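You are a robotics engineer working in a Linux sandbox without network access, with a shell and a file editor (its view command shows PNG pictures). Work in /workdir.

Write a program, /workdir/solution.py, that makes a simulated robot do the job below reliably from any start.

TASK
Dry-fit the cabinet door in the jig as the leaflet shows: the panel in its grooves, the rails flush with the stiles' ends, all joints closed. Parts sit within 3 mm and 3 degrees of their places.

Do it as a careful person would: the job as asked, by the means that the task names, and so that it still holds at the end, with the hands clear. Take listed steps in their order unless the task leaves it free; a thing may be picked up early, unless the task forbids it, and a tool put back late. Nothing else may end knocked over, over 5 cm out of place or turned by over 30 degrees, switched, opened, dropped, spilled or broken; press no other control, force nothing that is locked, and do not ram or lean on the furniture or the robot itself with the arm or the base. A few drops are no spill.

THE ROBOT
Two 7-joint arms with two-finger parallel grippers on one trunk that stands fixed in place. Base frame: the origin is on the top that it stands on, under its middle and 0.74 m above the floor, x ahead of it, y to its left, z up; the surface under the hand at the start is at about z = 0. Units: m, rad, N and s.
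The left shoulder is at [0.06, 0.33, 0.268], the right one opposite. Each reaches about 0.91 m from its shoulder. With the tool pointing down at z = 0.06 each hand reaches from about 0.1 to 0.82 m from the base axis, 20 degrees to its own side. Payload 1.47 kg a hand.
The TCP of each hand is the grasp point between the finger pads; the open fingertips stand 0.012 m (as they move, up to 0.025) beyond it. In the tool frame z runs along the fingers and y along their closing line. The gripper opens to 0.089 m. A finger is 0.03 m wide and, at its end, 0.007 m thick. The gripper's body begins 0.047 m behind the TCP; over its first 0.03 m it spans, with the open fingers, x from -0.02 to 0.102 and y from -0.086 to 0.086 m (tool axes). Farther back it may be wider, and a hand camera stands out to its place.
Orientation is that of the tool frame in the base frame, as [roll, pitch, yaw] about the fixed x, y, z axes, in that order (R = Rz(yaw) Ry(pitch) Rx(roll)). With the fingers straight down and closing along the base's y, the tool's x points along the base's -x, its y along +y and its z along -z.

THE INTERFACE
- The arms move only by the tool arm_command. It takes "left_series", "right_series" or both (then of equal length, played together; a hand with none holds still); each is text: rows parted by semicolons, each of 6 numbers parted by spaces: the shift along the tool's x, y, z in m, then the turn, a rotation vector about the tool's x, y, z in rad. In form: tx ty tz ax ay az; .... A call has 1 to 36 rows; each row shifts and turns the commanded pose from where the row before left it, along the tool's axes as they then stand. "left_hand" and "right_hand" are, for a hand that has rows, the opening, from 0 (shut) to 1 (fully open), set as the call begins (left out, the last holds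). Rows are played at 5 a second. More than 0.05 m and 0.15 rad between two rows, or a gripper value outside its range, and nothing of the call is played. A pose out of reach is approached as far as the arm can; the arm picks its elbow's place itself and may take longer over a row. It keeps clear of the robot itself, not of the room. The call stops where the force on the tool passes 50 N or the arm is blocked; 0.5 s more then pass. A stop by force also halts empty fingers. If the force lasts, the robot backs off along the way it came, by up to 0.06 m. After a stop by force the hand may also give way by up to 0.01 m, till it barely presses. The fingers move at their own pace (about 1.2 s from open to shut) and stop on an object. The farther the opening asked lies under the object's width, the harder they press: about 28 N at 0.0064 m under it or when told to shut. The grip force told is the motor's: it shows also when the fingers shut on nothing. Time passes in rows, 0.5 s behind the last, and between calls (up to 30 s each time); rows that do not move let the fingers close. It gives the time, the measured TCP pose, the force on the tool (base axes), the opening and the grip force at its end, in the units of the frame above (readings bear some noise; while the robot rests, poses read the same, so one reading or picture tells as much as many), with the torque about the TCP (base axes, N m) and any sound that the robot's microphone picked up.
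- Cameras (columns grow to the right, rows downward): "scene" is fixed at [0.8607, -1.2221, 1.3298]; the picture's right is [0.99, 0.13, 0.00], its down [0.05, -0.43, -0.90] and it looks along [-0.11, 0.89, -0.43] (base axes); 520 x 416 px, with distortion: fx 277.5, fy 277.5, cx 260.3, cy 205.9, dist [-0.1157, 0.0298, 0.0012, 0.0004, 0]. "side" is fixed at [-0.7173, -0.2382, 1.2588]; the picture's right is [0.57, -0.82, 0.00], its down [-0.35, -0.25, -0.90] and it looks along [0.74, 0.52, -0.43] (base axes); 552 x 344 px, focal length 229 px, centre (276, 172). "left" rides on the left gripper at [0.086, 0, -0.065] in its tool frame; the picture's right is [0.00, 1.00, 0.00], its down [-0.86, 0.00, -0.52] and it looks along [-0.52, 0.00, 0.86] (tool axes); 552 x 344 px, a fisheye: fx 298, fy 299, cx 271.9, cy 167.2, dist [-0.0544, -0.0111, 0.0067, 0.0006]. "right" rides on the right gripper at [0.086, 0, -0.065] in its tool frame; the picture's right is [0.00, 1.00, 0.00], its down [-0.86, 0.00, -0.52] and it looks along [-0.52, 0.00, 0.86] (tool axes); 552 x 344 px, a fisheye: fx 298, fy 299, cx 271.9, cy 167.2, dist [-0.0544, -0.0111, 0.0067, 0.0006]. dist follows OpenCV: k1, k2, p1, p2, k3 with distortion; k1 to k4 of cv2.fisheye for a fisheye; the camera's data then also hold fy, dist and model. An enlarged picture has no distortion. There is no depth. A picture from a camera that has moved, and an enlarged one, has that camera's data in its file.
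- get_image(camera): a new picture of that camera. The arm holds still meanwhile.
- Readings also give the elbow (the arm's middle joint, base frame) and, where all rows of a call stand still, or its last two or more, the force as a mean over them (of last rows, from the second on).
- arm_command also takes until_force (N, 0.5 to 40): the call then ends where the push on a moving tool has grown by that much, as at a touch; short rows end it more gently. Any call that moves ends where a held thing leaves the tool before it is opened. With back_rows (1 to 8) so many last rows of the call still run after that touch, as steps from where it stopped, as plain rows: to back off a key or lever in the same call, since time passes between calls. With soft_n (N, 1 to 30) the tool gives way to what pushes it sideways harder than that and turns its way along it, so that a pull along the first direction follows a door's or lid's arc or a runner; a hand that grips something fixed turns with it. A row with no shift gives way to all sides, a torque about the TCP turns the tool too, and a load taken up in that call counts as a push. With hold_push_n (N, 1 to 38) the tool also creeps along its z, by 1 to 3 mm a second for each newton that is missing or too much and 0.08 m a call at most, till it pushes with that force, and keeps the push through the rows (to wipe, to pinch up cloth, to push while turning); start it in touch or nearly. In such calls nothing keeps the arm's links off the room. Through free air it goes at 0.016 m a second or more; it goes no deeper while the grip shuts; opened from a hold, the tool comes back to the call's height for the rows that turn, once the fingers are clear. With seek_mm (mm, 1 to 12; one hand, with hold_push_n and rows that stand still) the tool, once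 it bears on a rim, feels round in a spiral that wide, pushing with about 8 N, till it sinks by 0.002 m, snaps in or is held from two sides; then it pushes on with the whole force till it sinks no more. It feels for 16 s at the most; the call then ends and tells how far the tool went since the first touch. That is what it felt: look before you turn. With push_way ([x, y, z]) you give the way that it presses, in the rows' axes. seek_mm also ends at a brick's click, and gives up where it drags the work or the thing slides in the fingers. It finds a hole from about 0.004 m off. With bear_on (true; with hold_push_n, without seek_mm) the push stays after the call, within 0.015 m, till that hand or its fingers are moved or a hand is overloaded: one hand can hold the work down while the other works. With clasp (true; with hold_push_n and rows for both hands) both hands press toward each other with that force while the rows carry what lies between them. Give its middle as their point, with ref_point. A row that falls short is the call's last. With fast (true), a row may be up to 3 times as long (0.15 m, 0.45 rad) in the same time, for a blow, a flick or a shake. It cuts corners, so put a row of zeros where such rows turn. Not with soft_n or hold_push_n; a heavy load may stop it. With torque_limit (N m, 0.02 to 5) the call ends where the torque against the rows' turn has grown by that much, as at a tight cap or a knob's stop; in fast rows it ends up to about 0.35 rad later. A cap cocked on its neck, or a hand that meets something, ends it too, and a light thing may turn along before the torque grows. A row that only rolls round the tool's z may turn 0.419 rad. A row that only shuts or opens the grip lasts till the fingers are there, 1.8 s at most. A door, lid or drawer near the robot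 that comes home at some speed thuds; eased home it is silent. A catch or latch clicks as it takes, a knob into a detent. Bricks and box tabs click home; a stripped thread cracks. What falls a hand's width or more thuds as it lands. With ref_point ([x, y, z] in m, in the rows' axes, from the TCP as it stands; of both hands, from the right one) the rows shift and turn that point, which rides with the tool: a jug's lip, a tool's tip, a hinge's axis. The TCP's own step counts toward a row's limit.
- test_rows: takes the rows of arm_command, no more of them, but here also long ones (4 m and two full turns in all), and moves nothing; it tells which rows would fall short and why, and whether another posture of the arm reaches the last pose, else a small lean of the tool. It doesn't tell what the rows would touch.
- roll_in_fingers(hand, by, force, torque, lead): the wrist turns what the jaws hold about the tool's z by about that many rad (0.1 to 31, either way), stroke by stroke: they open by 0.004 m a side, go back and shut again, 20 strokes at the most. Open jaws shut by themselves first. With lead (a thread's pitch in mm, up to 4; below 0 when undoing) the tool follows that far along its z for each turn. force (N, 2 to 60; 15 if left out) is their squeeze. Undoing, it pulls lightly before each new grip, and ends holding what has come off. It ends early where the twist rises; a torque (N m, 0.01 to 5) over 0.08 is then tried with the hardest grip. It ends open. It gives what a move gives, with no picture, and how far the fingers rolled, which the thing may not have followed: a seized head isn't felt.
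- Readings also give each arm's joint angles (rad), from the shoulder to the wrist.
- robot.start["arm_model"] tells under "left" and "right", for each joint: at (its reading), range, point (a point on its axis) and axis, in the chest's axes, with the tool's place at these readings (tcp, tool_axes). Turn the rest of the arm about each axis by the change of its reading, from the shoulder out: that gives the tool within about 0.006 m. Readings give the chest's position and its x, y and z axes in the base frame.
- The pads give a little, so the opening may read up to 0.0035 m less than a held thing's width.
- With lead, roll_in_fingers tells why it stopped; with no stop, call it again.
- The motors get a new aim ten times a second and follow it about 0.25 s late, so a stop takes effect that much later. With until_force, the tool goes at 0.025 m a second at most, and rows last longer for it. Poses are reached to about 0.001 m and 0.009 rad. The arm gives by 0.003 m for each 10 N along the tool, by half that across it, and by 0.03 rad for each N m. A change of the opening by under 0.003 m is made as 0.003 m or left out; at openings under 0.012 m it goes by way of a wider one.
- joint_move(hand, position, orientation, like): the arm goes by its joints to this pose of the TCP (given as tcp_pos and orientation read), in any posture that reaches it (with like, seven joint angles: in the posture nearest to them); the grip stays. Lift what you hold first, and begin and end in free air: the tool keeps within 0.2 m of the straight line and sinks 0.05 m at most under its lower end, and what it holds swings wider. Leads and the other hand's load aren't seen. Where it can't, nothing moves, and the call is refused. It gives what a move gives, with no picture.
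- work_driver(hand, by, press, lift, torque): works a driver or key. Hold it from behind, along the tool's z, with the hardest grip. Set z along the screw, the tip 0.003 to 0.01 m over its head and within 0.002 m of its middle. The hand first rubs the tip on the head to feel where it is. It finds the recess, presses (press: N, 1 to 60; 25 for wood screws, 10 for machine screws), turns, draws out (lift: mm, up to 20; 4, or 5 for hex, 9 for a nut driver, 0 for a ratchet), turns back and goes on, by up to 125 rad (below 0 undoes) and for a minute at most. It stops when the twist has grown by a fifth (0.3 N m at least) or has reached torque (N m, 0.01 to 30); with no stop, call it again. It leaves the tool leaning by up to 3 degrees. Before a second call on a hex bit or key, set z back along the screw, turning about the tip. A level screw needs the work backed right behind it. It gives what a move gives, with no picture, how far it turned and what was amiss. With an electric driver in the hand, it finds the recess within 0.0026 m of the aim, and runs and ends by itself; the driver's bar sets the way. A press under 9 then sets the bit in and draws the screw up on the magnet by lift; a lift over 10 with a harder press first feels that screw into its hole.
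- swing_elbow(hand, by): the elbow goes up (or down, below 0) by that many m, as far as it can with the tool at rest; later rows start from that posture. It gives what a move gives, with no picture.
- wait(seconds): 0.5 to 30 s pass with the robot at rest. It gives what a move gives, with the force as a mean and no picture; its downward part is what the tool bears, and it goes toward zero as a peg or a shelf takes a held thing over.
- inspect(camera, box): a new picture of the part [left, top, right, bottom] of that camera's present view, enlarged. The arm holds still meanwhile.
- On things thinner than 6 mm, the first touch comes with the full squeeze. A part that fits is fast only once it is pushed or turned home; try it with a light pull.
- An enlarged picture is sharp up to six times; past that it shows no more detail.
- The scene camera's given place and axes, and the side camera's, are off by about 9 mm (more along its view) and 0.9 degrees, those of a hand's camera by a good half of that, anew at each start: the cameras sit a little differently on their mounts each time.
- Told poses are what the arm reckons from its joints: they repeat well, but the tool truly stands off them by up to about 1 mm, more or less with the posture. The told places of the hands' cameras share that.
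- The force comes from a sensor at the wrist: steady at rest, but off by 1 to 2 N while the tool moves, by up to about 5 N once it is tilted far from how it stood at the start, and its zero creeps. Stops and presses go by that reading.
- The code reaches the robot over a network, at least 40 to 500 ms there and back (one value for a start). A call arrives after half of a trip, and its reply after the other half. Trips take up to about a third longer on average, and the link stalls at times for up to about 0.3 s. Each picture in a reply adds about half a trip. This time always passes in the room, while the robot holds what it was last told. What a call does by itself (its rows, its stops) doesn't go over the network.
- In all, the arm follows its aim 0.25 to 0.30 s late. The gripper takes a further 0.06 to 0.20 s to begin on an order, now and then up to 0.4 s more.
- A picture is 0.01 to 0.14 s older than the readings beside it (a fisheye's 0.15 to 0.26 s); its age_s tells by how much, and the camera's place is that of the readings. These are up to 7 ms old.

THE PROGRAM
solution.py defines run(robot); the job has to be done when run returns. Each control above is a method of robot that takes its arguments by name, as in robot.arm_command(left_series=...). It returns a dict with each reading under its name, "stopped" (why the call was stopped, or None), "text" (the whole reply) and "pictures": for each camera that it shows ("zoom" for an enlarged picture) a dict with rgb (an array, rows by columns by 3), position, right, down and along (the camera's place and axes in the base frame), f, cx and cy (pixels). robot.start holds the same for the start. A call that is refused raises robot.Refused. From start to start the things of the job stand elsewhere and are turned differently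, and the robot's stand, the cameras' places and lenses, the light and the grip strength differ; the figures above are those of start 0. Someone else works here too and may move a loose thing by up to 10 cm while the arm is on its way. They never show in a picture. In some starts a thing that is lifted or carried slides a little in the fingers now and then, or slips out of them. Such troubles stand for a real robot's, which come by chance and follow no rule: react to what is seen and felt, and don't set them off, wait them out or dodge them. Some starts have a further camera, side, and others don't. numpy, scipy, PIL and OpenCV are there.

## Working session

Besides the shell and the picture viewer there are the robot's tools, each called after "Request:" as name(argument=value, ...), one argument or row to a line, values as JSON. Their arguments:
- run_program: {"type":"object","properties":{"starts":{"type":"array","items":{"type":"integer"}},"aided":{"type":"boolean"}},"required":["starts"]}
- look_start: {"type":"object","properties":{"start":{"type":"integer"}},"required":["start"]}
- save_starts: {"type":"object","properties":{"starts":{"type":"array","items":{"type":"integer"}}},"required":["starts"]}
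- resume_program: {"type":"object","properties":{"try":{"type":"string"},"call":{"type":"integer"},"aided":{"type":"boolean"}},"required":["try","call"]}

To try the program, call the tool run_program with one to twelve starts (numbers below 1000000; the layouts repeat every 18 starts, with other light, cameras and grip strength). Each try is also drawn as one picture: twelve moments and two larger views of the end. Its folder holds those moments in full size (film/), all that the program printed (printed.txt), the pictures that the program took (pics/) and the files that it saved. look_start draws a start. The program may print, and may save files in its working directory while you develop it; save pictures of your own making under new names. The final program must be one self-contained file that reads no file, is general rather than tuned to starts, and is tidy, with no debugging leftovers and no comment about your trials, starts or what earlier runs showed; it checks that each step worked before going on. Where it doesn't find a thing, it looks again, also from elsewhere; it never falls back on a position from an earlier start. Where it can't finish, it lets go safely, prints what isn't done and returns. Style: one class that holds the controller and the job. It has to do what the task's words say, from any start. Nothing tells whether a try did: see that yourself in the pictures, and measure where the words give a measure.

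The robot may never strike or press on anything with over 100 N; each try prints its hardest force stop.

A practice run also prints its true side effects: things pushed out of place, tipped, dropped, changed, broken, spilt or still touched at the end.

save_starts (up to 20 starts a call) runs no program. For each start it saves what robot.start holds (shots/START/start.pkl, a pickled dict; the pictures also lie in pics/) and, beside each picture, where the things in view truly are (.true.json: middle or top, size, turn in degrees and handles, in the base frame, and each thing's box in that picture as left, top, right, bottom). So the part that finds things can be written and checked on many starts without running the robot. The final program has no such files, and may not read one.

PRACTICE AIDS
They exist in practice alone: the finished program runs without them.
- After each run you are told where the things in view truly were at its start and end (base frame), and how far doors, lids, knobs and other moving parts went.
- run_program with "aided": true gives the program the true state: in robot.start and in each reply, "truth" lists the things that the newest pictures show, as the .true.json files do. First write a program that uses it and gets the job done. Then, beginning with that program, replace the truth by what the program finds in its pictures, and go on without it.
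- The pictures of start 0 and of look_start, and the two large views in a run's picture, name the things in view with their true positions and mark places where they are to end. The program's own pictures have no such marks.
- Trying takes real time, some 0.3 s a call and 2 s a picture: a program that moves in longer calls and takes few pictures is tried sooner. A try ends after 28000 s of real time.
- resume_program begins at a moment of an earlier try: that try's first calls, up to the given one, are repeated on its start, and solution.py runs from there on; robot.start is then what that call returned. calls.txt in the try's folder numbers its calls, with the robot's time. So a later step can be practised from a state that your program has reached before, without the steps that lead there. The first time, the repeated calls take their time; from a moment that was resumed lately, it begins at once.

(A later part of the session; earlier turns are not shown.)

```bash
cd /workdir && wc -l src/*.py && ls dev runs | head -150
```

```text
    78 src/00_head.py
   125 src/10_shape.py
   396 src/20_arm.py
    49 src/30_look.py
   179 src/40_fit.py
   182 src/45_find.py
   107 src/50_grasp.py
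   421 src/60_handle.py
   121 src/70_job.py
    92 src/80_run.py
  1750 total
dev:
arm_nodes.npy
base0.py
build
coll.py
collect1.py
collect2.py
collect3.py
ctl.py
ctl2.py
ed.py
esc.py
exp.py
fake.py
fitarm.py
fitjig.py
kin.py
lay.py
main.py
meas.py
mkexp.py
mkresume.py
mont.py
off.py
pics.py
pk.py
py
resume.py
scenes
sil.py
stub.py
t_carry.py
t_esc.py
t_esc2.py
t_esc3.py
t_fake.py
t_find.py
t_flip.py
t_plan.py
t_reach.py
tr.py
tri.py
vis.py
watch.py

runs:
002_start0
003_start0
004_start0
005_start0
005_start1
005_start13
005_start2
005_start4
005_start6
006_start13
006_start3
008_start0
008_start11
008_start13
008_start14
008_start15
008_start3
008_start6
009_start14
010_start14
011_start14
012_start14
013_start14
016_start14
016_start37
016_start5
017_start14
018_start0
018_start12
019_start1
019_start11
019_start13
019_start2
019_start3
019_start5
019_start7
019_start9
020_start10
020_start14
020_start15
020_start16
020_start17
020_start4
020_start41
020_start6
020_start8
021_start12
022_start12
023_start0
023_start14
023_start2
023_start5
024_start0
024_start1
024_start14
024_start2
024_start3
024_start4
024_start5
024_start7
025_start7
026_start7
027_start7
028_start7
029_start7
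030_start7
031_start1
031_start10
031_start11
031_start13
031_start15
031_start16
031_start17
031_start6
031_start8
031_start9
```

```bash
cd /workdir && cat src/00_head.py src/10_shape.py src/20_arm.py
```

```text
"""Dry-fit a cabinet door upright in its jig: bottom stile, two rails, panel, top stile.

Poses are 4 x 4 matrices in the base frame. Lengths are in m; shapes are drawn up in mm.
"""
import itertools
from functools import partial
from types import SimpleNamespace as Record

import cv2
import numpy as np
from scipy.spatial import ConvexHull
from scipy.spatial.distance import cdist
from scipy.spatial.transform import Rotation


def frame(shift=(0, 0, 0), turn=(0, 0, 0)):
    """Pose from a shift and a turn, given as a rotation vector or matrix."""
    pose = np.eye(4)
    pose[:3, :3] = turn if np.ndim(turn) == 2 else Rotation.from_rotvec(turn).as_matrix()
    pose[:3, 3] = shift
    return pose


def motion(pose):
    """Shift and rotation vector of a pose, or of a stack of poses."""
    turn = Rotation.from_matrix(pose[..., :3, :3]).as_rotvec()
    return np.concatenate([pose[..., :3, 3], turn], -1)


def moved(pose, points):
    """Points carried by a pose, or by each of a stack of poses."""
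    return points @ np.swapaxes(pose[..., :3, :3], -1, -2) + pose[..., None, :3, 3]


def length(vectors):
    return np.sqrt(np.einsum('...i,...i', vectors, vectors))


def unit(vectors):
    return vectors / (length(vectors)[..., None] + 1e-12)


inverse = np.linalg.inv


class DoorFitter:
    OTHER = {'left': 'right', 'right': 'left'}
    DOWN = np.diag([-1.0, 1, -1])
    SHEET = frame([0, -0.0965, 0.007], [-np.pi / 6, 0, 0])
    # How far a fit may shift and turn a thing, a camera on its mount, or the camera for one view.
    ON_BENCH = np.array([0.01, 0.01, 0, 0, 0, 0.05])
    LOOSE = np.array([0.005, 0.005, 0.005, 0.1, 0.1, 0.1])
    AT_HAND = np.array([0.001, 0.001, 0.001, 0.001, 0.001, 0.001])
    IN_GRIP = np.array([0.004, 0.0005, 0.004, 0.004, 0.08, 0.004])
    ON_MOUNT = np.array([0.006, 0.006, 0.012, 0.012, 0.012, 0.012])
    IN_VIEW = np.array([0.0015, 0.0015, 0.0015, 0.005, 0.005, 0.005])

    def __init__(self, robot):
        self.robot, self.state = robot, robot.start
        self.random = np.random.default_rng(0)
        self.hand_shapes, self.at_rest, self.relooks, self.bench_views = {}, None, 0, []
        self.arms = {hand: self.build_arm(hand) for hand in self.OTHER}
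        self.jig = Record(name='jig', shape=self.jig_shape(), pose=None)
        self.wall = Record(name='rod over the left arm', shape=self.room_shape(), pose=None)
        self.leaflet = Record(name='leaflet', shape=self.leaflet_shape(), pose=None)
        self.bench = Record(shape=self.shape([self.block(0, 800, -700, 800, -50, 0)], 0.5), pose=np.eye(4))
        self.door_height, self.last_seen = 0.11, None
        self.boards = {hand: Record(shape=shape, pose=None) for hand, shape in zip(('right', 'left'), self.board_shapes())}
        self.stile, self.rail, self.panel = self.part_kinds()
        self.loose, self.fitted = [], []
        # The parts' places in the leaflet's order, and the heights over them at which a part is lined up.
        seats = [('bottom stile', self.stile, frame([0, 0, 0.0485]), [0.095]),
                 ('first rail', self.rail, frame([0.0918, 0, 0.115]), [0.048, 0.014]),
                 ('second rail', self.rail, frame([-0.0918, 0, 0.115], [0, 0, np.pi]), [0.048, 0.014]),
                 ('panel', self.panel, frame([0, 0, 0.114]), [0.099]),
                 ('top stile', self.stile, frame([0, 0, 0.1815], [np.pi, 0, 0]), [0.015])]
        self.seats = [Record(name=name, kind=kind, in_jig=pose, stages=stages, part=None) for name, kind, pose, stages in seats]

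    # ------------------------------------------------------------------ shapes

    @staticmethod
    def prism(outline, axis, low, high):
        """The two end faces of a convex outline drawn out along an axis."""
        return np.array([np.insert(np.array(outline, float), axis, end, axis=1) for end in (low, high)]) / 1000

    def block(self, x0, x1, y0, y1, z0, z1):
        return self.prism([(x0, y0), (x1, y0), (x1, y1), (x0, y1)], 2, z0, z1)

    def shape(self, prisms, step=0.004):
        """A solid of prisms: its faces' planes and points along its sharp edges, with their directions."""
        planes = [np.unique(ConvexHull(p.reshape(-1, 3)).equations.round(7), axis=0) for p in prisms]
        points, ways = [], []
        for ends in prisms:
            for a, b in [*zip(*ends), *zip(ends.reshape(-1, 3), np.roll(ends, 1, 1).reshape(-1, 3))]:
                count = max(1, round(length(b - a) / step))
                points += list(np.linspace(a, b, 2 * count + 1)[1::2])
                ways += [unit(b - a)] * count
        shape = Record(planes=planes, corners=np.vstack([p.reshape(-1, 3) for p in prisms]))
        points, ways = np.array(points), np.array(ways)
        across = unit(np.cross(ways, [0.53, 0.61, 0.59]))
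        angles = np.linspace(0, 2 * np.pi, 72, endpoint=False)[:, None, None]
        ring = points + 2e-4 * (np.cos(angles) * across + np.sin(angles) * np.cross(ways, across))
        filled = (self.depth(shape, ring) < 1e-6).mean(0)
        sharp = (np.abs(filled - 0.5) > 0.03) & (filled < 0.97)
        shape.points, shape.ways = points[sharp], ways[sharp]
        shape.low, shape.high = shape.corners.min(0), shape.corners.max(0)
        return shape

    @staticmethod
    def depth(shape, points):
        """How far points lie outside a shape, at least; negative inside."""
        flat = points.reshape(-1, 3).T
        return np.min([(p[:, :3] @ flat + p[:, 3:]).max(0) for p in shape.planes], 0).reshape(points.shape[:-1])

    @staticmethod
    def hidden(thing, eye, points):
        """Which points the thing hides from the eye."""
        local = moved(inverse(thing.pose), np.vstack([eye, points]))
        hidden = np.zeros(len(points), bool)
        for planes in thing.shape.planes:
            rate = planes[:, :3] @ (local[1:] - local[0]).T + 1e-12
            cut = -(planes[:, :3] @ local[0] + planes[:, 3] + 2e-4)[:, None] / rate
            hidden |= np.where(rate < 0, cut, 0).max(0) < np.where(rate > 0, cut, 1).min(0)
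        return hidden

    def jig_shape(self):
        """Steel plate, wooden base, two end posts and four cheeks; x runs along the door."""
        prisms = [self.block(-145, 145, -70, 70, 0, 8), self.block(-145, 145, -50, 50, 8, 20)]
        for a in (1, -1):
            post = np.array([(121, 20), (145, 20), (145, 110), (125, 110), (121, 102)])
            cheek = np.array([(10, 20), (40, 20), (40, 50), (13, 50), (10, 45.7)])
            prisms.append(self.prism(post * [a, 1], 1, -19, 19))
            prisms += [self.prism(cheek * [b, 1], 0, 50 * a, 110 * a) for b in (1, -1)]
        return self.shape(prisms, 0.006)

    def board_shapes(self):
        """The two boards on which the parts were laid out; their slots run along x."""
        signs = (1, -1)
        cleats = [self.block(70 * a, 110 * a, y * b, (y + 9) * b, 9, 21) for a in signs for b in signs for y in (14.5, 46.5)]
        strips = [self.block(-90, 90, y * b, (y + 11.5) * b, 9, 23) for b in signs for y in (29.5, 49)]
        return (self.shape([self.block(-130, 130, -75, 75, 0, 9), *cleats], 0.006),
                self.shape([self.block(-95, 95, -85, 85, 0, 9), *strips], 0.006))

    def part_kinds(self):
        """The door's parts about their middles, standing as in the jig. A stile's groove is up, a rail's toward -x."""
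        tenons = [(3.1, 45), (1.8, 47.3), (-1.8, 47.3), (-3.1, 45), (-3.1, -45), (-1.8, -47.3), (1.8, -47.3), (3.1, -45)]
        stile = [self.block(-120, 120, -9.5, 9.5, -28.5, 18.5)]
        rail = [self.block(-18.5, 28.5, -9.5, 9.5, -38, 38), self.prism(tenons, 0, -18.5, 28.5)]
        for b in (1, -1):
            stile.append(self.block(-120, 120, 3.55 * b, 9.5 * b, 18.5, 28.5))
            rail.append(self.block(-28.5, -18.5, 3.55 * b, 9.5 * b, -38, 38))
        panel = [self.block(-71.7, 71.7, -2.7, 2.7, -46.7, 46.7)]
        same, about_x, about_y, about_z = [frame(turn=turn) for turn in np.pi * np.eye(4, 3, -1)]
        by_a_tenon = [frame([0, 0, z]) @ turn for z in (0, 0.01, -0.01) for turn in (same, about_z)]
        return (self.kind('stile', stile, (240, 19, 57), [same, about_z], [same, about_x]),
                self.kind('rail', rail, (57, 19, 76), [same, about_x], by_a_tenon),
                self.kind('panel', panel, (144, 6, 94), [same, about_x, about_y, about_z], [same]))

    def kind(self, name, prisms, size, alike, confused):
        """A kind of part. alike are the turns that leave it unchanged, confused the moves that leave it looking much the same."""
        shape = self.shape(prisms)
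        marks = [np.linspace(-half, half, 2 * int(half / 0.016) + 3)[1::2] for half in shape.high]
        shape.filling = np.array(list(itertools.product(*marks)))
        kind = Record(name=name, shape=shape, size=np.array(size) / 1000, alike=np.array(alike), confused=np.array(confused))
        kind.grasps = self.grasps(kind)
        return kind

    def room_shape(self):
        """The bench top ahead of the stud, and the rod with its plate on that stud, from the stud's foot."""
        ring = [(8.6 * np.cos(a), 460 + 8.6 * np.sin(a)) for a in np.arange(4) * np.pi / 2]
        shape = self.shape([self.block(100, 702, -1080, 133, -1, 0), self.block(-25, 25, -1, 4, 420, 500),
                            self.prism(ring, 1, -374, 0)], 0.012)
        real = np.abs(shape.points[:, 0] - 0.1) > 1e-4
        shape.points, shape.ways = shape.points[real], shape.ways[real]
        return shape

    def leaflet_shape(self):
        """The sheet, leaning back toward +y, with its two printed frames."""
        blocks = [self.block(-209, 209, 0, 1, 0, 299), self.block(-200, 200, -0.4, 0, 7.5, 137.5),
                  self.block(-200, 200, -0.4, 0, 138.5, 268)]
        return self.shape([moved(self.SHEET, block) for block in blocks], 0.012)

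    @staticmethod
    def fingertip(opening):
        """How far the fingertips stand beyond the TCP: the fingers swing on parallel links."""
        return np.sqrt(0.055 ** 2 - (opening / 2 - 0.009) ** 2) - 0.030

    def hand_shape(self, opening):
        """Fingers, their links, the gripper's body and the camera, in the tool frame."""
        key = round(opening * 500)
        if key not in self.hand_shapes:
            tip = 1000 * self.fingertip(opening)
            finger = np.array([(0, 0), (7, 0), (33, -56), (33, -68), (0, -68)]) + [key, tip]
            prisms = [self.prism(finger * [a, 1], 0, -15.5, 15.5) for a in (1, -1)]
            prisms += [self.block(-20, 20, -key / 2 - 64, key / 2 + 64, -90, -45),
                       self.block(-40, 40, -52, 52, -200, -77), self.block(40, 103, -20, 20, -120, -46),
                       self.block(-75, -40, -25, 25, -125, -77)]
            self.hand_shapes[key] = self.shape(prisms, 0.005)
        return self.hand_shapes[key]

    def hand(self, hand):
        return Record(shape=self.hand_shape(self.state[hand + '_grip_width']), pose=self.tool(hand))

    # ------------------------------------------------------------------ arms

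    # Joint ranges that keep well off the stops and keep the hand off its own forearm.
    LOW = np.array([-2.5, -1.7, -2.5, 0.6, -2.3, 0.0, -2.75])
    HIGH = np.array([2.5, 1.7, 2.5, 2.95, 2.3, 2.55, 2.75])
    # Each link is the hull of a few balls (x, y, z, radius): right arm, all joints at zero.
    LINKS = [[(0, 75, 270, 50), (20, 75, 382, 48), (-20, 75, 382, 48), (0, 0, 385, 47)],
             [(0, 0, 440, 43), (0, 0, 498, 42), (47, 35, 564, 38), (53, -40, 560, 41)],
             [(53, -73, 560, 40), (36, -87, 607, 36), (-26, -72, 646, 39), (-25, 0, 642, 43), (-25, 0, 715, 43)],
             [(-25, 0, 745, 42), (-25, -50, 830, 32), (-25, -53, 903, 37)],
             [(-25, 25, 903, 37), (-25, -20, 903, 37), (-101, 0, 893, 38), (-101, 0, 960, 40)],
             [(-101, 0, 1000, 40), (-101, 0, 1080, 40)]]
    # Fingers and camera as balls in the tool frame.
    HAND = [(0, 57, -60, 32), (0, -57, -60, 32), (0, 50, -20, 24), (0, -50, -20, 24), (0, 40, 5, 22),
            (0, -40, 5, 22), (0, 0, 5, 24), (88, 0, -68, 26), (60, 0, -100, 18), (-45, 0, -90, 30)]

    def build_arm(self, hand):
        """Screw axes and collision balls of an arm, with all its joints at zero."""
        told = self.robot.start['arm_model'][hand]
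        undo, screws = frame([0, 0, 0.268]), []
        for point, axis, angle in zip(told['point'], unit(np.array(told['axis'])), told['at']):
            point, axis = moved(undo, np.array([point]))[0], undo[:3, :3] @ axis
            screw = np.zeros((4, 4))
            screw[:3] = np.c_[np.cross(np.eye(3), axis), np.cross(point, axis)]
            screws.append(screw)
            undo = frame(point, -axis * angle) @ frame(-point) @ undo
        axes = Rotation.from_matrix(np.transpose(told['tool_axes'])).as_matrix()
        tool = undo @ frame(told['tcp'], axes)
        side = 1 if hand == 'left' else -1
        foot = np.array([0.06, 0.33 * side, 0])
        balls = []
        for corners in self.LINKS:
            corners = np.array(corners) / 1000 * [1, -side, 1, 1] + np.r_[foot, 0]
            between = [np.linspace(a, b, int(length(a - b) / 0.025) + 2)[1:-1]
                       for a, b in itertools.combinations(corners, 2)]
            balls.append(np.vstack([corners, *between]))
        return Record(hand=hand, screws=np.array(screws), tool=tool, foot=foot, balls=balls,
                      elbow=foot + [[0.0525, 0, 0.561]], load=None, rest=None, mount=Record(pose=np.eye(4)))

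    def joints(self, hand):
        return np.array(self.state[hand + '_joint angles'])

    def tool(self, hand):
        turn = Rotation.from_euler('xyz', self.state[hand + '_orientation']).as_matrix()
        return frame(self.state[hand + '_tcp_pos'], turn)

    def links(self, hand, postures):
        """How each link is displaced from the zero posture: [posture, link, 4, 4]."""
        screws, angles = self.arms[hand].screws, np.atleast_2d(postures)[..., None, None]
        links = np.eye(4) + np.sin(angles) * screws + (1 - np.cos(angles)) * (screws @ screws)
        for i in range(1, 7):
            links[:, i] = links[:, i - 1] @ links[:, i]
        return links

    def forward(self, hand, postures):
        """Tool poses and Jacobians, with turns weighted by 0.3 m."""
        arm, links = self.arms[hand], self.links(hand, postures)
        tools = links[:, 6] @ arm.tool
        axes = np.einsum('bnij,nj->bni', links[..., :3, :3], arm.screws[:, [2, 0, 1], [1, 2, 0]])
        shifts = np.einsum('bnij,nj->bni', links[..., :3, :3], arm.screws[:, :3, 3])
        shifts += np.cross(axes, tools[:, None, :3, 3] - links[..., :3, 3])
        return tools, np.concatenate([shifts, 0.3 * axes], 2).transpose(0, 2, 1)

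    def elbow_height(self, hand, postures):
        return moved(self.links(hand, postures)[:, 2], self.arms[hand].elbow)[:, 0, 2]

    def swivel(self, hand, postures):
        """The joint motion that leaves the tool at rest, the elbow's rise along it, the arm's ease."""
        _, gains, ways = np.linalg.svd(self.forward(hand, postures)[1])
< truncated lines 273-333 >
...pe(points.shape[:-1])

        boxes = [self.box(foot, foot + [0, 0, 0.3], rounding=0.1), *self.work_space(), *self.fixtures()]
        gaps = []
        for distance in [*(partial(self.distance, box) for box in boxes), to_peer]:
            near = np.nonzero(distance(centres) - sizes < 0.06)
            gaps.append(np.full(centres.shape[:2], 0.06))
            gaps[-1][near] = (distance(middles[near]) - radii[near[1]]).min(1, initial=0.06)
        gaps = np.stack(gaps, 2)
        gaps[:, :4, 0] = 1
        if low:
            gaps[:, 5:, 1:3] = gaps[:, 5:, -2:] = 1
        gaps[:, 0] *= 5
        gaps[:, 1] *= 1.5
        return gaps.reshape(len(gaps), -1)

    def strain(self, hand, postures, gaps=None):
        """Terms that grow as a posture nears an obstacle, a joint stop or a singularity."""
        gaps = self.gaps(hand, postures) if gaps is None else gaps
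        tight = np.maximum(1 - gaps / 0.06, 0) ** 2 + 3 * np.maximum(1 - gaps / 0.02, 0) ** 2
        over = np.maximum(np.maximum(self.LOW - postures, postures - self.HIGH) + 0.15, 0)
        stiff = np.maximum(0.06 - self.swivel(hand, postures)[2], 0)
        return np.c_[12 * tight, 8 * over, 60 * stiff]

    def allowed(self, hand, postures):
        """Which postures are in range, with the left elbow ahead of the rod and no shoulder beyond the leaflet's corner."""
        turns = np.linspace(self.joints(hand), postures, 7).reshape(-1, 7)
        shoulder = self.arms[hand].balls[0][:1]
        room = self.distance(self.fixtures()[-1], moved(self.links(hand, turns)[:, 0], shoulder[:, :3])) - shoulder[0, 3]
        return (np.all((postures > self.LOW) & (postures < self.HIGH), 1) & ((postures[:, 1] > 0.25) | (hand == 'right'))
                & (room.reshape(7, -1).min(0) > min(0.003, room[0, 0] - 0.003)))

    def postures_at(self, hand, tool):
        """Postures that hold the tool at a pose, with the elbow anywhere from one side over the top to the other."""
        arm = self.arms[hand]
        wrist = tool[:3, 3] - 0.25 * tool[:3, 2] - arm.foot - [0, 0, 0.268]
        if length(wrist) > 0.72:
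            return np.zeros((0, 7))
        sense, bend = arm.screws[0, 1, 0], np.arccos((length(wrist) - 0.06) / 0.67)
        side, swivels = unit(np.cross([0, 0, 1], wrist)), np.linspace(-1.5, 1.5, 19)[:, None]
        out = np.cos(swivels) * np.cross(unit(wrist), side) + np.sin(swivels) * side
        upper = np.cos(bend + 0.25) * unit(wrist) + np.sin(bend + 0.25) * out
        forward = np.where((upper @ (wrist * [1, 1, 0]) > 0) | (hand == 'left'), 1, -1)[:, None]
        hinge = forward * unit(np.cross([0, 0, 1], upper))
        seeds = np.zeros((len(swivels), 7))
        seeds[:, 0] = sense * np.arctan2(-hinge[:, 0], hinge[:, 1])
        seeds[:, 1] = forward[:, 0] * np.arccos(upper[:, 2])
        seeds[:, 2] = arm.screws[2, 1, 0] * np.arctan2(hinge @ wrist, np.cross(hinge, upper) @ wrist)
        seeds[:, 3] = 2 * bend + 0.4
        pointing = tool[:3, 2] @ self.links(hand, seeds)[:, 3, :3, :3]
        seeds[:, 4] = arm.screws[4, 1, 0] * np.arctan2(pointing[:, 1], pointing[:, 0])
        seeds[:, 5] = np.arccos(pointing[:, 2].clip(-1, 1))
        local = inverse(self.forward(hand, seeds)[0]) @ tool
        seeds[:, 6] = np.arctan2(local[:, 1, 0], local[:, 0, 0]) * arm.screws[6, 1, 0]
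        postures, miss = self.reach(hand, seeds, tool, 8)
        postures[:, 6] = (postures[:, 6] + np.pi) % (2 * np.pi) - np.pi
        return postures[(miss < 5e-4) & self.allowed(hand, postures)]

    def posture_for(self, hand, *tools, **where):
        """The easiest posture at the first of these poses from which rows lead down through the rest, and its cost."""
        ways = self.postures_at(hand, tools[-1])[:, None]
        for tool in self.line(tools[::-1], 0.04):
            if len(ways):
                postures, miss = self.reach(hand, ways[:, 0], tool, 4)
                ways = np.concatenate([postures[:, None], ways], 1)[(miss < 0.002) & self.allowed(hand, postures)]
        if len(ways):
            ways = ways[self.gaps(hand, ways[:, 0], **where).min(1) > 0.012]
        if not len(ways):
            return None, np.inf
        postures = ways.reshape(-1, 7)
        gaps = self.gaps(hand, postures, low=len(tools) > 1, **where)
        costs = np.where(gaps.min(1) > 0.018, length(self.strain(hand, postures, gaps)), np.inf)
        costs = min(len(tools), 2) * costs.reshape(len(ways), -1).max(1) + np.minimum(ways[:, -1, 2] ** 2, 2)
        return ways[costs.argmin(), 0] if costs.min() < np.inf else None, costs.min()

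    # ------------------------------------------------------------------ planning

    @staticmethod
    def spaced(path, step):
        """The same path through joint space, with evenly spaced nodes."""
        path = np.asarray(path)
        run = np.r_[0, np.cumsum(length(np.diff(path, axis=0) * [1, 1.5, 1, 1, 0.6, 0.6, 0.4]))]
        marks = np.linspace(0, run[-1], int(run[-1] / step) + 2)
        return np.transpose([np.interp(marks, run, angles) for angles in path.T])

    def explore(self, hand, start, goal):
        """A free path between two postures: trees grow from both till they meet."""
        trees = []
        for root in (start, goal):
            nodes = [root]
            while self.gaps(hand, nodes[-1]).min() < 0.02 and len(nodes) < 25:
                tries = nodes[-1] + self.random.normal(0, 0.012, (60, 7))
                nodes.append(tries[length(self.strain(hand, tries)).argmin()])
            trees.append(Record(nodes=nodes, parents=list(range(-1, len(nodes) - 1))))

        def grow(tree, aim, need):
            last = length((np.array(tree.nodes) - aim) * [1, 1.5, 0.8, 0.8, 0.3, 0.3, 0.1]).argmin()
            line = self.spaced([tree.nodes[last], aim], 0.05)[1:]
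            for piece in np.array_split(line, (len(line) + 3) // 4):
                if self.gaps(hand, piece).min() < need:
                    return False
                tree.nodes.append(piece[-1])
                tree.parents.append(last)
                last = len(tree.nodes) - 1
            return True

        def branch(tree, node):
            return (branch(tree, tree.parents[node]) if tree.parents[node] >= 0 else []) + [tree.nodes[node]]

        for attempt in range(6000):
            need = max(0.015 - attempt * 4e-6, 0.003)
            one, other = trees[attempt % 2], trees[1 - attempt % 2]
            count = len(one.nodes)
            if attempt:
                near = one.nodes[self.random.integers(count)]
                aim = near + self.random.uniform(0, 0.5) * (other.nodes[0] - near) + self.random.normal(0, 0.6, 7)
                grow(one, np.clip(aim, self.LOW + 0.3, self.HIGH - 0.3), need)
            if (len(one.nodes) > count or not attempt) and grow(other, one.nodes[-1], need):
                return np.array(branch(trees[0], -1) + branch(trees[1], -1)[::-1])
        raise RuntimeError(f'the {hand} arm has no free way')

    def ease(self, hand, path, rounds):
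        """Pull a path short, above all a load's, away from obstacles, and into motions that rows and elbow swings can make."""
        load = self.arms[hand].load

        def terms(paths):
            steps = np.diff(paths, axis=1).reshape(-1, 7)
            middles = (paths[:, 1:] + paths[:, :-1]).reshape(-1, 7) / 2
            way, rise, _ = self.swivel(hand, middles)
            swing = way * (np.sum(way * steps, 1) * (1.5 + 25 * np.exp(-(rise / 0.03) ** 2)))[:, None]
            strain = self.strain(hand, middles) * np.sqrt(length(steps) ** 2 + 1e-4)[:, None]
            if load:
                places = (self.forward(hand, paths.reshape(-1, 7))[0] @ load.in_hand)[:, :3, 3].reshape(len(paths), -1, 3)
                strain = np.c_[strain, 25 * np.diff(places, axis=1).reshape(-1, 3)]
            return np.c_[steps * [1, 1.5, 1, 1, 0.6, 0.6, 0.4], swing, strain].reshape(len(paths), len(path) - 1, -1)

        for turn in range(rounds):
            path = self.spaced(path, 0.12) if turn % 5 == 0 else path
            count = len(path)
            if count < 3:
                break
            nudged = np.tile(path, (15, 1, 1))
            for k in range(14):
                nudged[k, k // 7::2, k % 7] += 1e-4
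            values = terms(nudged)
            slopes = ((values[:14] - values[14]) / 1e-4).transpose(1, 0, 2)
            curve, pull = np.zeros((7 * count, 7 * count)), np.zeros(7 * count)
            for i, slope in enumerate(slopes):
                slope, span = np.roll(slope, 7 * (i % 2), 0), slice(7 * i, 7 * i + 14)
                curve[span, span] += slope @ slope.T
                pull[span] += slope @ values[14, i]
            tries = np.tile(path, (7, 1, 1))
            for trial, damping in zip(tries, (0.03, 0.2, 1, 5, 30, 300)):
                step = np.linalg.solve(curve[7:-7, 7:-7] + damping * np.eye(7 * count - 14), pull[7:-7])
                trial[1:-1] -= step.reshape(-1, 7) / max(1, np.abs(step).max() / 0.2)
            costs = (terms(tries) ** 2).sum((1, 2))
            path = tries[costs.argmin()]
            if costs.min() > 0.997 * costs[-1]:
                break
        return self.spaced(path, 0.06)

    def plan(self, hand, goal):
        """A path to a posture: the straight one where that is well clear."""
        path = self.spaced([self.joints(hand), goal], 0.06)
        expected = self.predict(hand, path[0], self.forward(hand, path[1:])[0])
        if (expected is None or self.arms[hand].load or length(expected[-1] - goal) > 0.5
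                or self.gaps(hand, expected).min() < 0.045):
            return self.ease(hand, self.explore(hand, path[0], goal), 80)
        return expected

    # ------------------------------------------------------------------ moving

    @staticmethod
    def line(poses, step=0.03):
        """Poses along straight lines between the given ones, a row apart; the first is left out."""
        out = []
        for a, b in zip(poses, poses[1:]):
            move = motion(inverse(a) @ b)
            count = int(max(length(move[:3]) / step, length(move[3:]) / (4 * step))) + 1
            out += [a @ frame(move[:3] * k / count, move[3:] * k / count) for k in range(1, count + 1)]
        return out

    def play(self, hand, poses, step=0.03, opening=None, **options):
        """Take the tool from where it stands through the poses. Returns why it stopped early, or None."""
        poses = [self.tool(hand), *poses]
        poses = np.array(poses[:1] + self.line(poses, step))
        rows = motion(inverse(poses[:-1]) @ poses[1:])
        if opening is not None:
            options[hand + '_hand'] = float(np.clip(opening / 0.089, 0, 1))
        for first in range(0, len(rows), 36):
            options[hand + '_series'] = ';'.join(' '.join(f'{v:.6f}' for v in row) for row in rows[first:first + 36])
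            self.state = self.robot.arm_command(**options)
            self.check_grips()
            if self.state['stopped']:
                return self.state['stopped']
        return None

    def swing(self, hand, aim):
        """Swing the elbow toward a posture, where its height tells the way."""
        now = self.joints(hand)
        way = self.swivel(hand, now[None])[0][0]
        arc = now + np.linspace(0, way @ (aim - now), 5)[:, None] * way
        arc = self.reach(hand, arc, self.forward(hand, now)[0][0], 3)[0]
        rises = np.diff(self.elbow_height(hand, arc))
        rise = rises[np.cumprod(rises * rises[0] > 0) > 0].sum()
        if abs(rise) > 0.002 and abs(rises[0]) > 0.012 * length(arc[1] - arc[0]):
            self.state = self.robot.swing_elbow(hand=hand, by=float(rise))

    def travel(self, hand, goal):
        self.follow(hand, self.plan(hand, goal))

    def rejoin(self, hand, path, rounds):
        """Bend the beginning of a path to where the arm truly is."""
        return np.vstack([self.ease(hand, np.vstack([self.joints(hand), path[:35]]), rounds), path[35:]])

    def follow(self, hand, path):
        """Go along a path of postures, in pieces short enough for the elbow to keep to it."""
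        least, setbacks, came = 1, 0, [self.tool(hand)]
        for _ in range(200):
            tools, expected = self.forward(hand, path[:60])[0], path[:1]
            for tool in tools[1:]:
                expected = np.r_[expected, self.reach(hand, expected[-1:], tool, 3)[0]]
            room, steps = self.gaps(hand, expected).min(1), np.arange(len(tools))
            stray = length(self.body(hand, expected)[0] - self.body(hand, path[:60])[0])[:, 1].max(1) + 0.001 * steps
            safe = ((stray < 0.4 * room) | (steps <= least)) & (room > min(0.006, room[0] - 5e-4))
            count = np.cumprod(safe).sum() - 1
            if count and not self.play(hand, tools[1:count + 1]):
                self.swing(hand, path[count])
                if count == len(path) - 1:
                    return
                came += list(tools[1:count + 1])
                least = least + 1 if length(self.joints(hand) - path[0]) < 0.1 else 1
                path = self.rejoin(hand, path[count + 1:], 4)
                continue
            got = length(expected[:count + 1] - self.joints(hand)).argmin()
            came += list(tools[1:got + 1])
            self.play(hand, came[:-8:-1], 0.015)
            came, setbacks = came[:-6] or came[:1], setbacks + 1
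            if setbacks > 3:
                break
            path = self.rejoin(hand, path[got:], 60)
        raise RuntimeError(f'the {hand} arm does not get through')

    def fixtures(self):
        """Boxes round what stands near the arms: the camera mast, the room and, last, the leaflet."""
        boxes = [self.box([0, 0, -0.15], [0, 0, 0.59], frame([0, 0, 0.15], [0, -0.274, 0]), 0.02),
                 self.box([-0.11, -0.04, 0.78], [-0.11, 0.04, 0.78], rounding=0.05)]
        if self.wall.pose is not None:
            at = self.wall.pose
            rod = self.box([0, -0.366, 0.46], [0, 0, 0.46], at, 0.009)
            stud = self.box([-0.045, 0.003, 0], [0.08, 0.05, 2], at)
            lamp = self.box([-0.125, -0.037, 0.45], [0.125, 0.037, 0.73], at @ frame([-0.354, -0.203, 0], [0, 0, 2.065]))
            beyond = [([-0.05, 0.41, 0], [0.05, 2, 2]), ([0, 0.5, 0], [1, 2, 2]), ([-1, -2, 0], [-0.31, 2, 2])]
            boxes += [rod, stud, lamp] + [self.box(low, high, at) for low, high in beyond]
        if self.leaflet.pose is not None:
            boxes.append(self.box([-0.21, 0, 0], [0.21, 0.002, 0.297], self.leaflet.pose @ self.SHEET, 0.009))
        else:
            boxes.append(self.box([0.13, -0.25, 0], [0.33, 0.25, 0.265]))
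        return boxes

    def work_space(self):
        """Two boxes that a travelling hand stays out of: the loose parts' and the door's."""
        loose = self.box([0.2, -0.8, -0.1], [0.8, 0.9, 0.11])
        if self.jig.pose is None:
            return [loose, loose]
        return [loose, self.box([-0.125, -0.012, 0], [0.125, 0.012, self.door_height], self.jig.pose)]
```

```bash
cd /workdir && sed -n 62,140p src/20_arm.py
```

```text
        return tools, np.concatenate([shifts, 0.3 * axes], 2).transpose(0, 2, 1)

    def elbow_height(self, hand, postures):
        return moved(self.links(hand, postures)[:, 2], self.arms[hand].elbow)[:, 0, 2]

    def swivel(self, hand, postures):
        """The joint motion that leaves the tool at rest, the elbow's rise along it, the arm's ease."""
        _, gains, ways = np.linalg.svd(self.forward(hand, postures)[1])
        way = ways[:, 6]
        rise = (self.elbow_height(hand, postures + 1e-3 * way) - self.elbow_height(hand, postures - 1e-3 * way)) / 2e-3
        return way, rise, gains[:, 5]

    def reach(self, hand, postures, tools, rounds):
        """Bring postures to tool poses by the least joint motion, as the rows do."""
        for _ in range(rounds):
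            now, jacobian = self.forward(hand, postures)
            turn = motion(tools @ inverse(now))[:, 3:]
            miss = np.c_[(tools - now)[:, :3, 3], 0.3 * turn]
            across = jacobian.transpose(0, 2, 1)
            step = (across @ np.linalg.solve(jacobian @ across + 2e-5 * np.eye(6), miss[..., None]))[..., 0]
            postures = postures + step / np.maximum(1, length(step) / 0.5)[:, None]
        return postures, length(miss)

    def predict(self, hand, posture, tools):
        """The postures that rows through these tool poses lead to; None if one is out of reach."""
        postures = [posture[None]]
        for tool in tools:
            posture, miss = self.reach(hand, postures[-1], tool, 4)
            if miss[0] > 0.002:
                return None
            postures.append(posture)
        return np.vstack(postures)

    def body(self, hand, postures):
        """The balls' middles [posture, link, ball, 3] and radii [link, ball]. The last link is the hand with its load."""
        arm, links = self.arms[hand], self.links(hand, postures)
        grip = np.array(self.HAND) / 1000
        if arm.load:
            middles = moved(arm.load.in_hand, arm.load.shape.filling)
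            grip = np.r_[grip, np.c_[middles, np.full(len(middles), 0.02)]]
        balls = np.array([np.resize(some, (max(map(len, arm.balls)), 4)) for some in [*arm.balls, grip]])
        return moved(np.concatenate([links[:, 1:], links[:, 6:] @ arm.tool], 1), balls[..., :3]), balls[..., 3]

    @staticmethod
    def box(low, high, pose=np.eye(4), rounding=0.0):
        low, high = np.array(low), np.array(high)
        return Record(into=inverse(pose @ frame((low + high) / 2)), half=(high - low) / 2, rounding=rounding)

    @staticmethod
    def distance(box, points):
        out = np.abs(points @ box.into[:3, :3].T + box.into[:3, 3]) - box.half
        deepest = np.maximum(np.maximum(out[..., 0], out[..., 1]), out[..., 2])
        return length(np.maximum(out, 0)) + np.minimum(deepest, 0) - box.rounding

    def gaps(self, hand, postures, low=False, other=None):
        """Room between each link and each obstacle: [posture, pair].

        Gaps count for more near the shoulder, where a link strays less from its plan. Unless low,
        the hand has to stay above the work. other is the other arm's posture, by default its present one.
        """
        peer, foot = self.OTHER[hand], self.arms[hand].foot
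        middles, radii = self.body(hand, postures)
        centres = middles.mean(2)
        sizes = (length(middles[0] - centres[0, :, None]) + radii).max(1)
        peer_middles, peer_radii = self.body(peer, self.joints(peer) if other is None else other)

        def to_peer(points):
            apart = cdist(points.reshape(-1, 3), peer_middles.reshape(-1, 3)) - peer_radii.ravel()
            return apart.min(1).reshape(points.shape[:-1])

        boxes = [self.box(foot, foot + [0, 0, 0.3], rounding=0.1), *self.work_space(), *self.fixtures()]
        gaps = []
        for distance in [*(partial(self.distance, box) for box in boxes), to_peer]:
            near = np.nonzero(distance(centres) - sizes < 0.06)
            gaps.append(np.full(centres.shape[:2], 0.06))
            gaps[-1][near] = (distance(middles[near]) - radii[near[1]]).min(1, initial=0.06)
        gaps = np.stack(gaps, 2)
        gaps[:, :4, 0] = 1
        if low:
```

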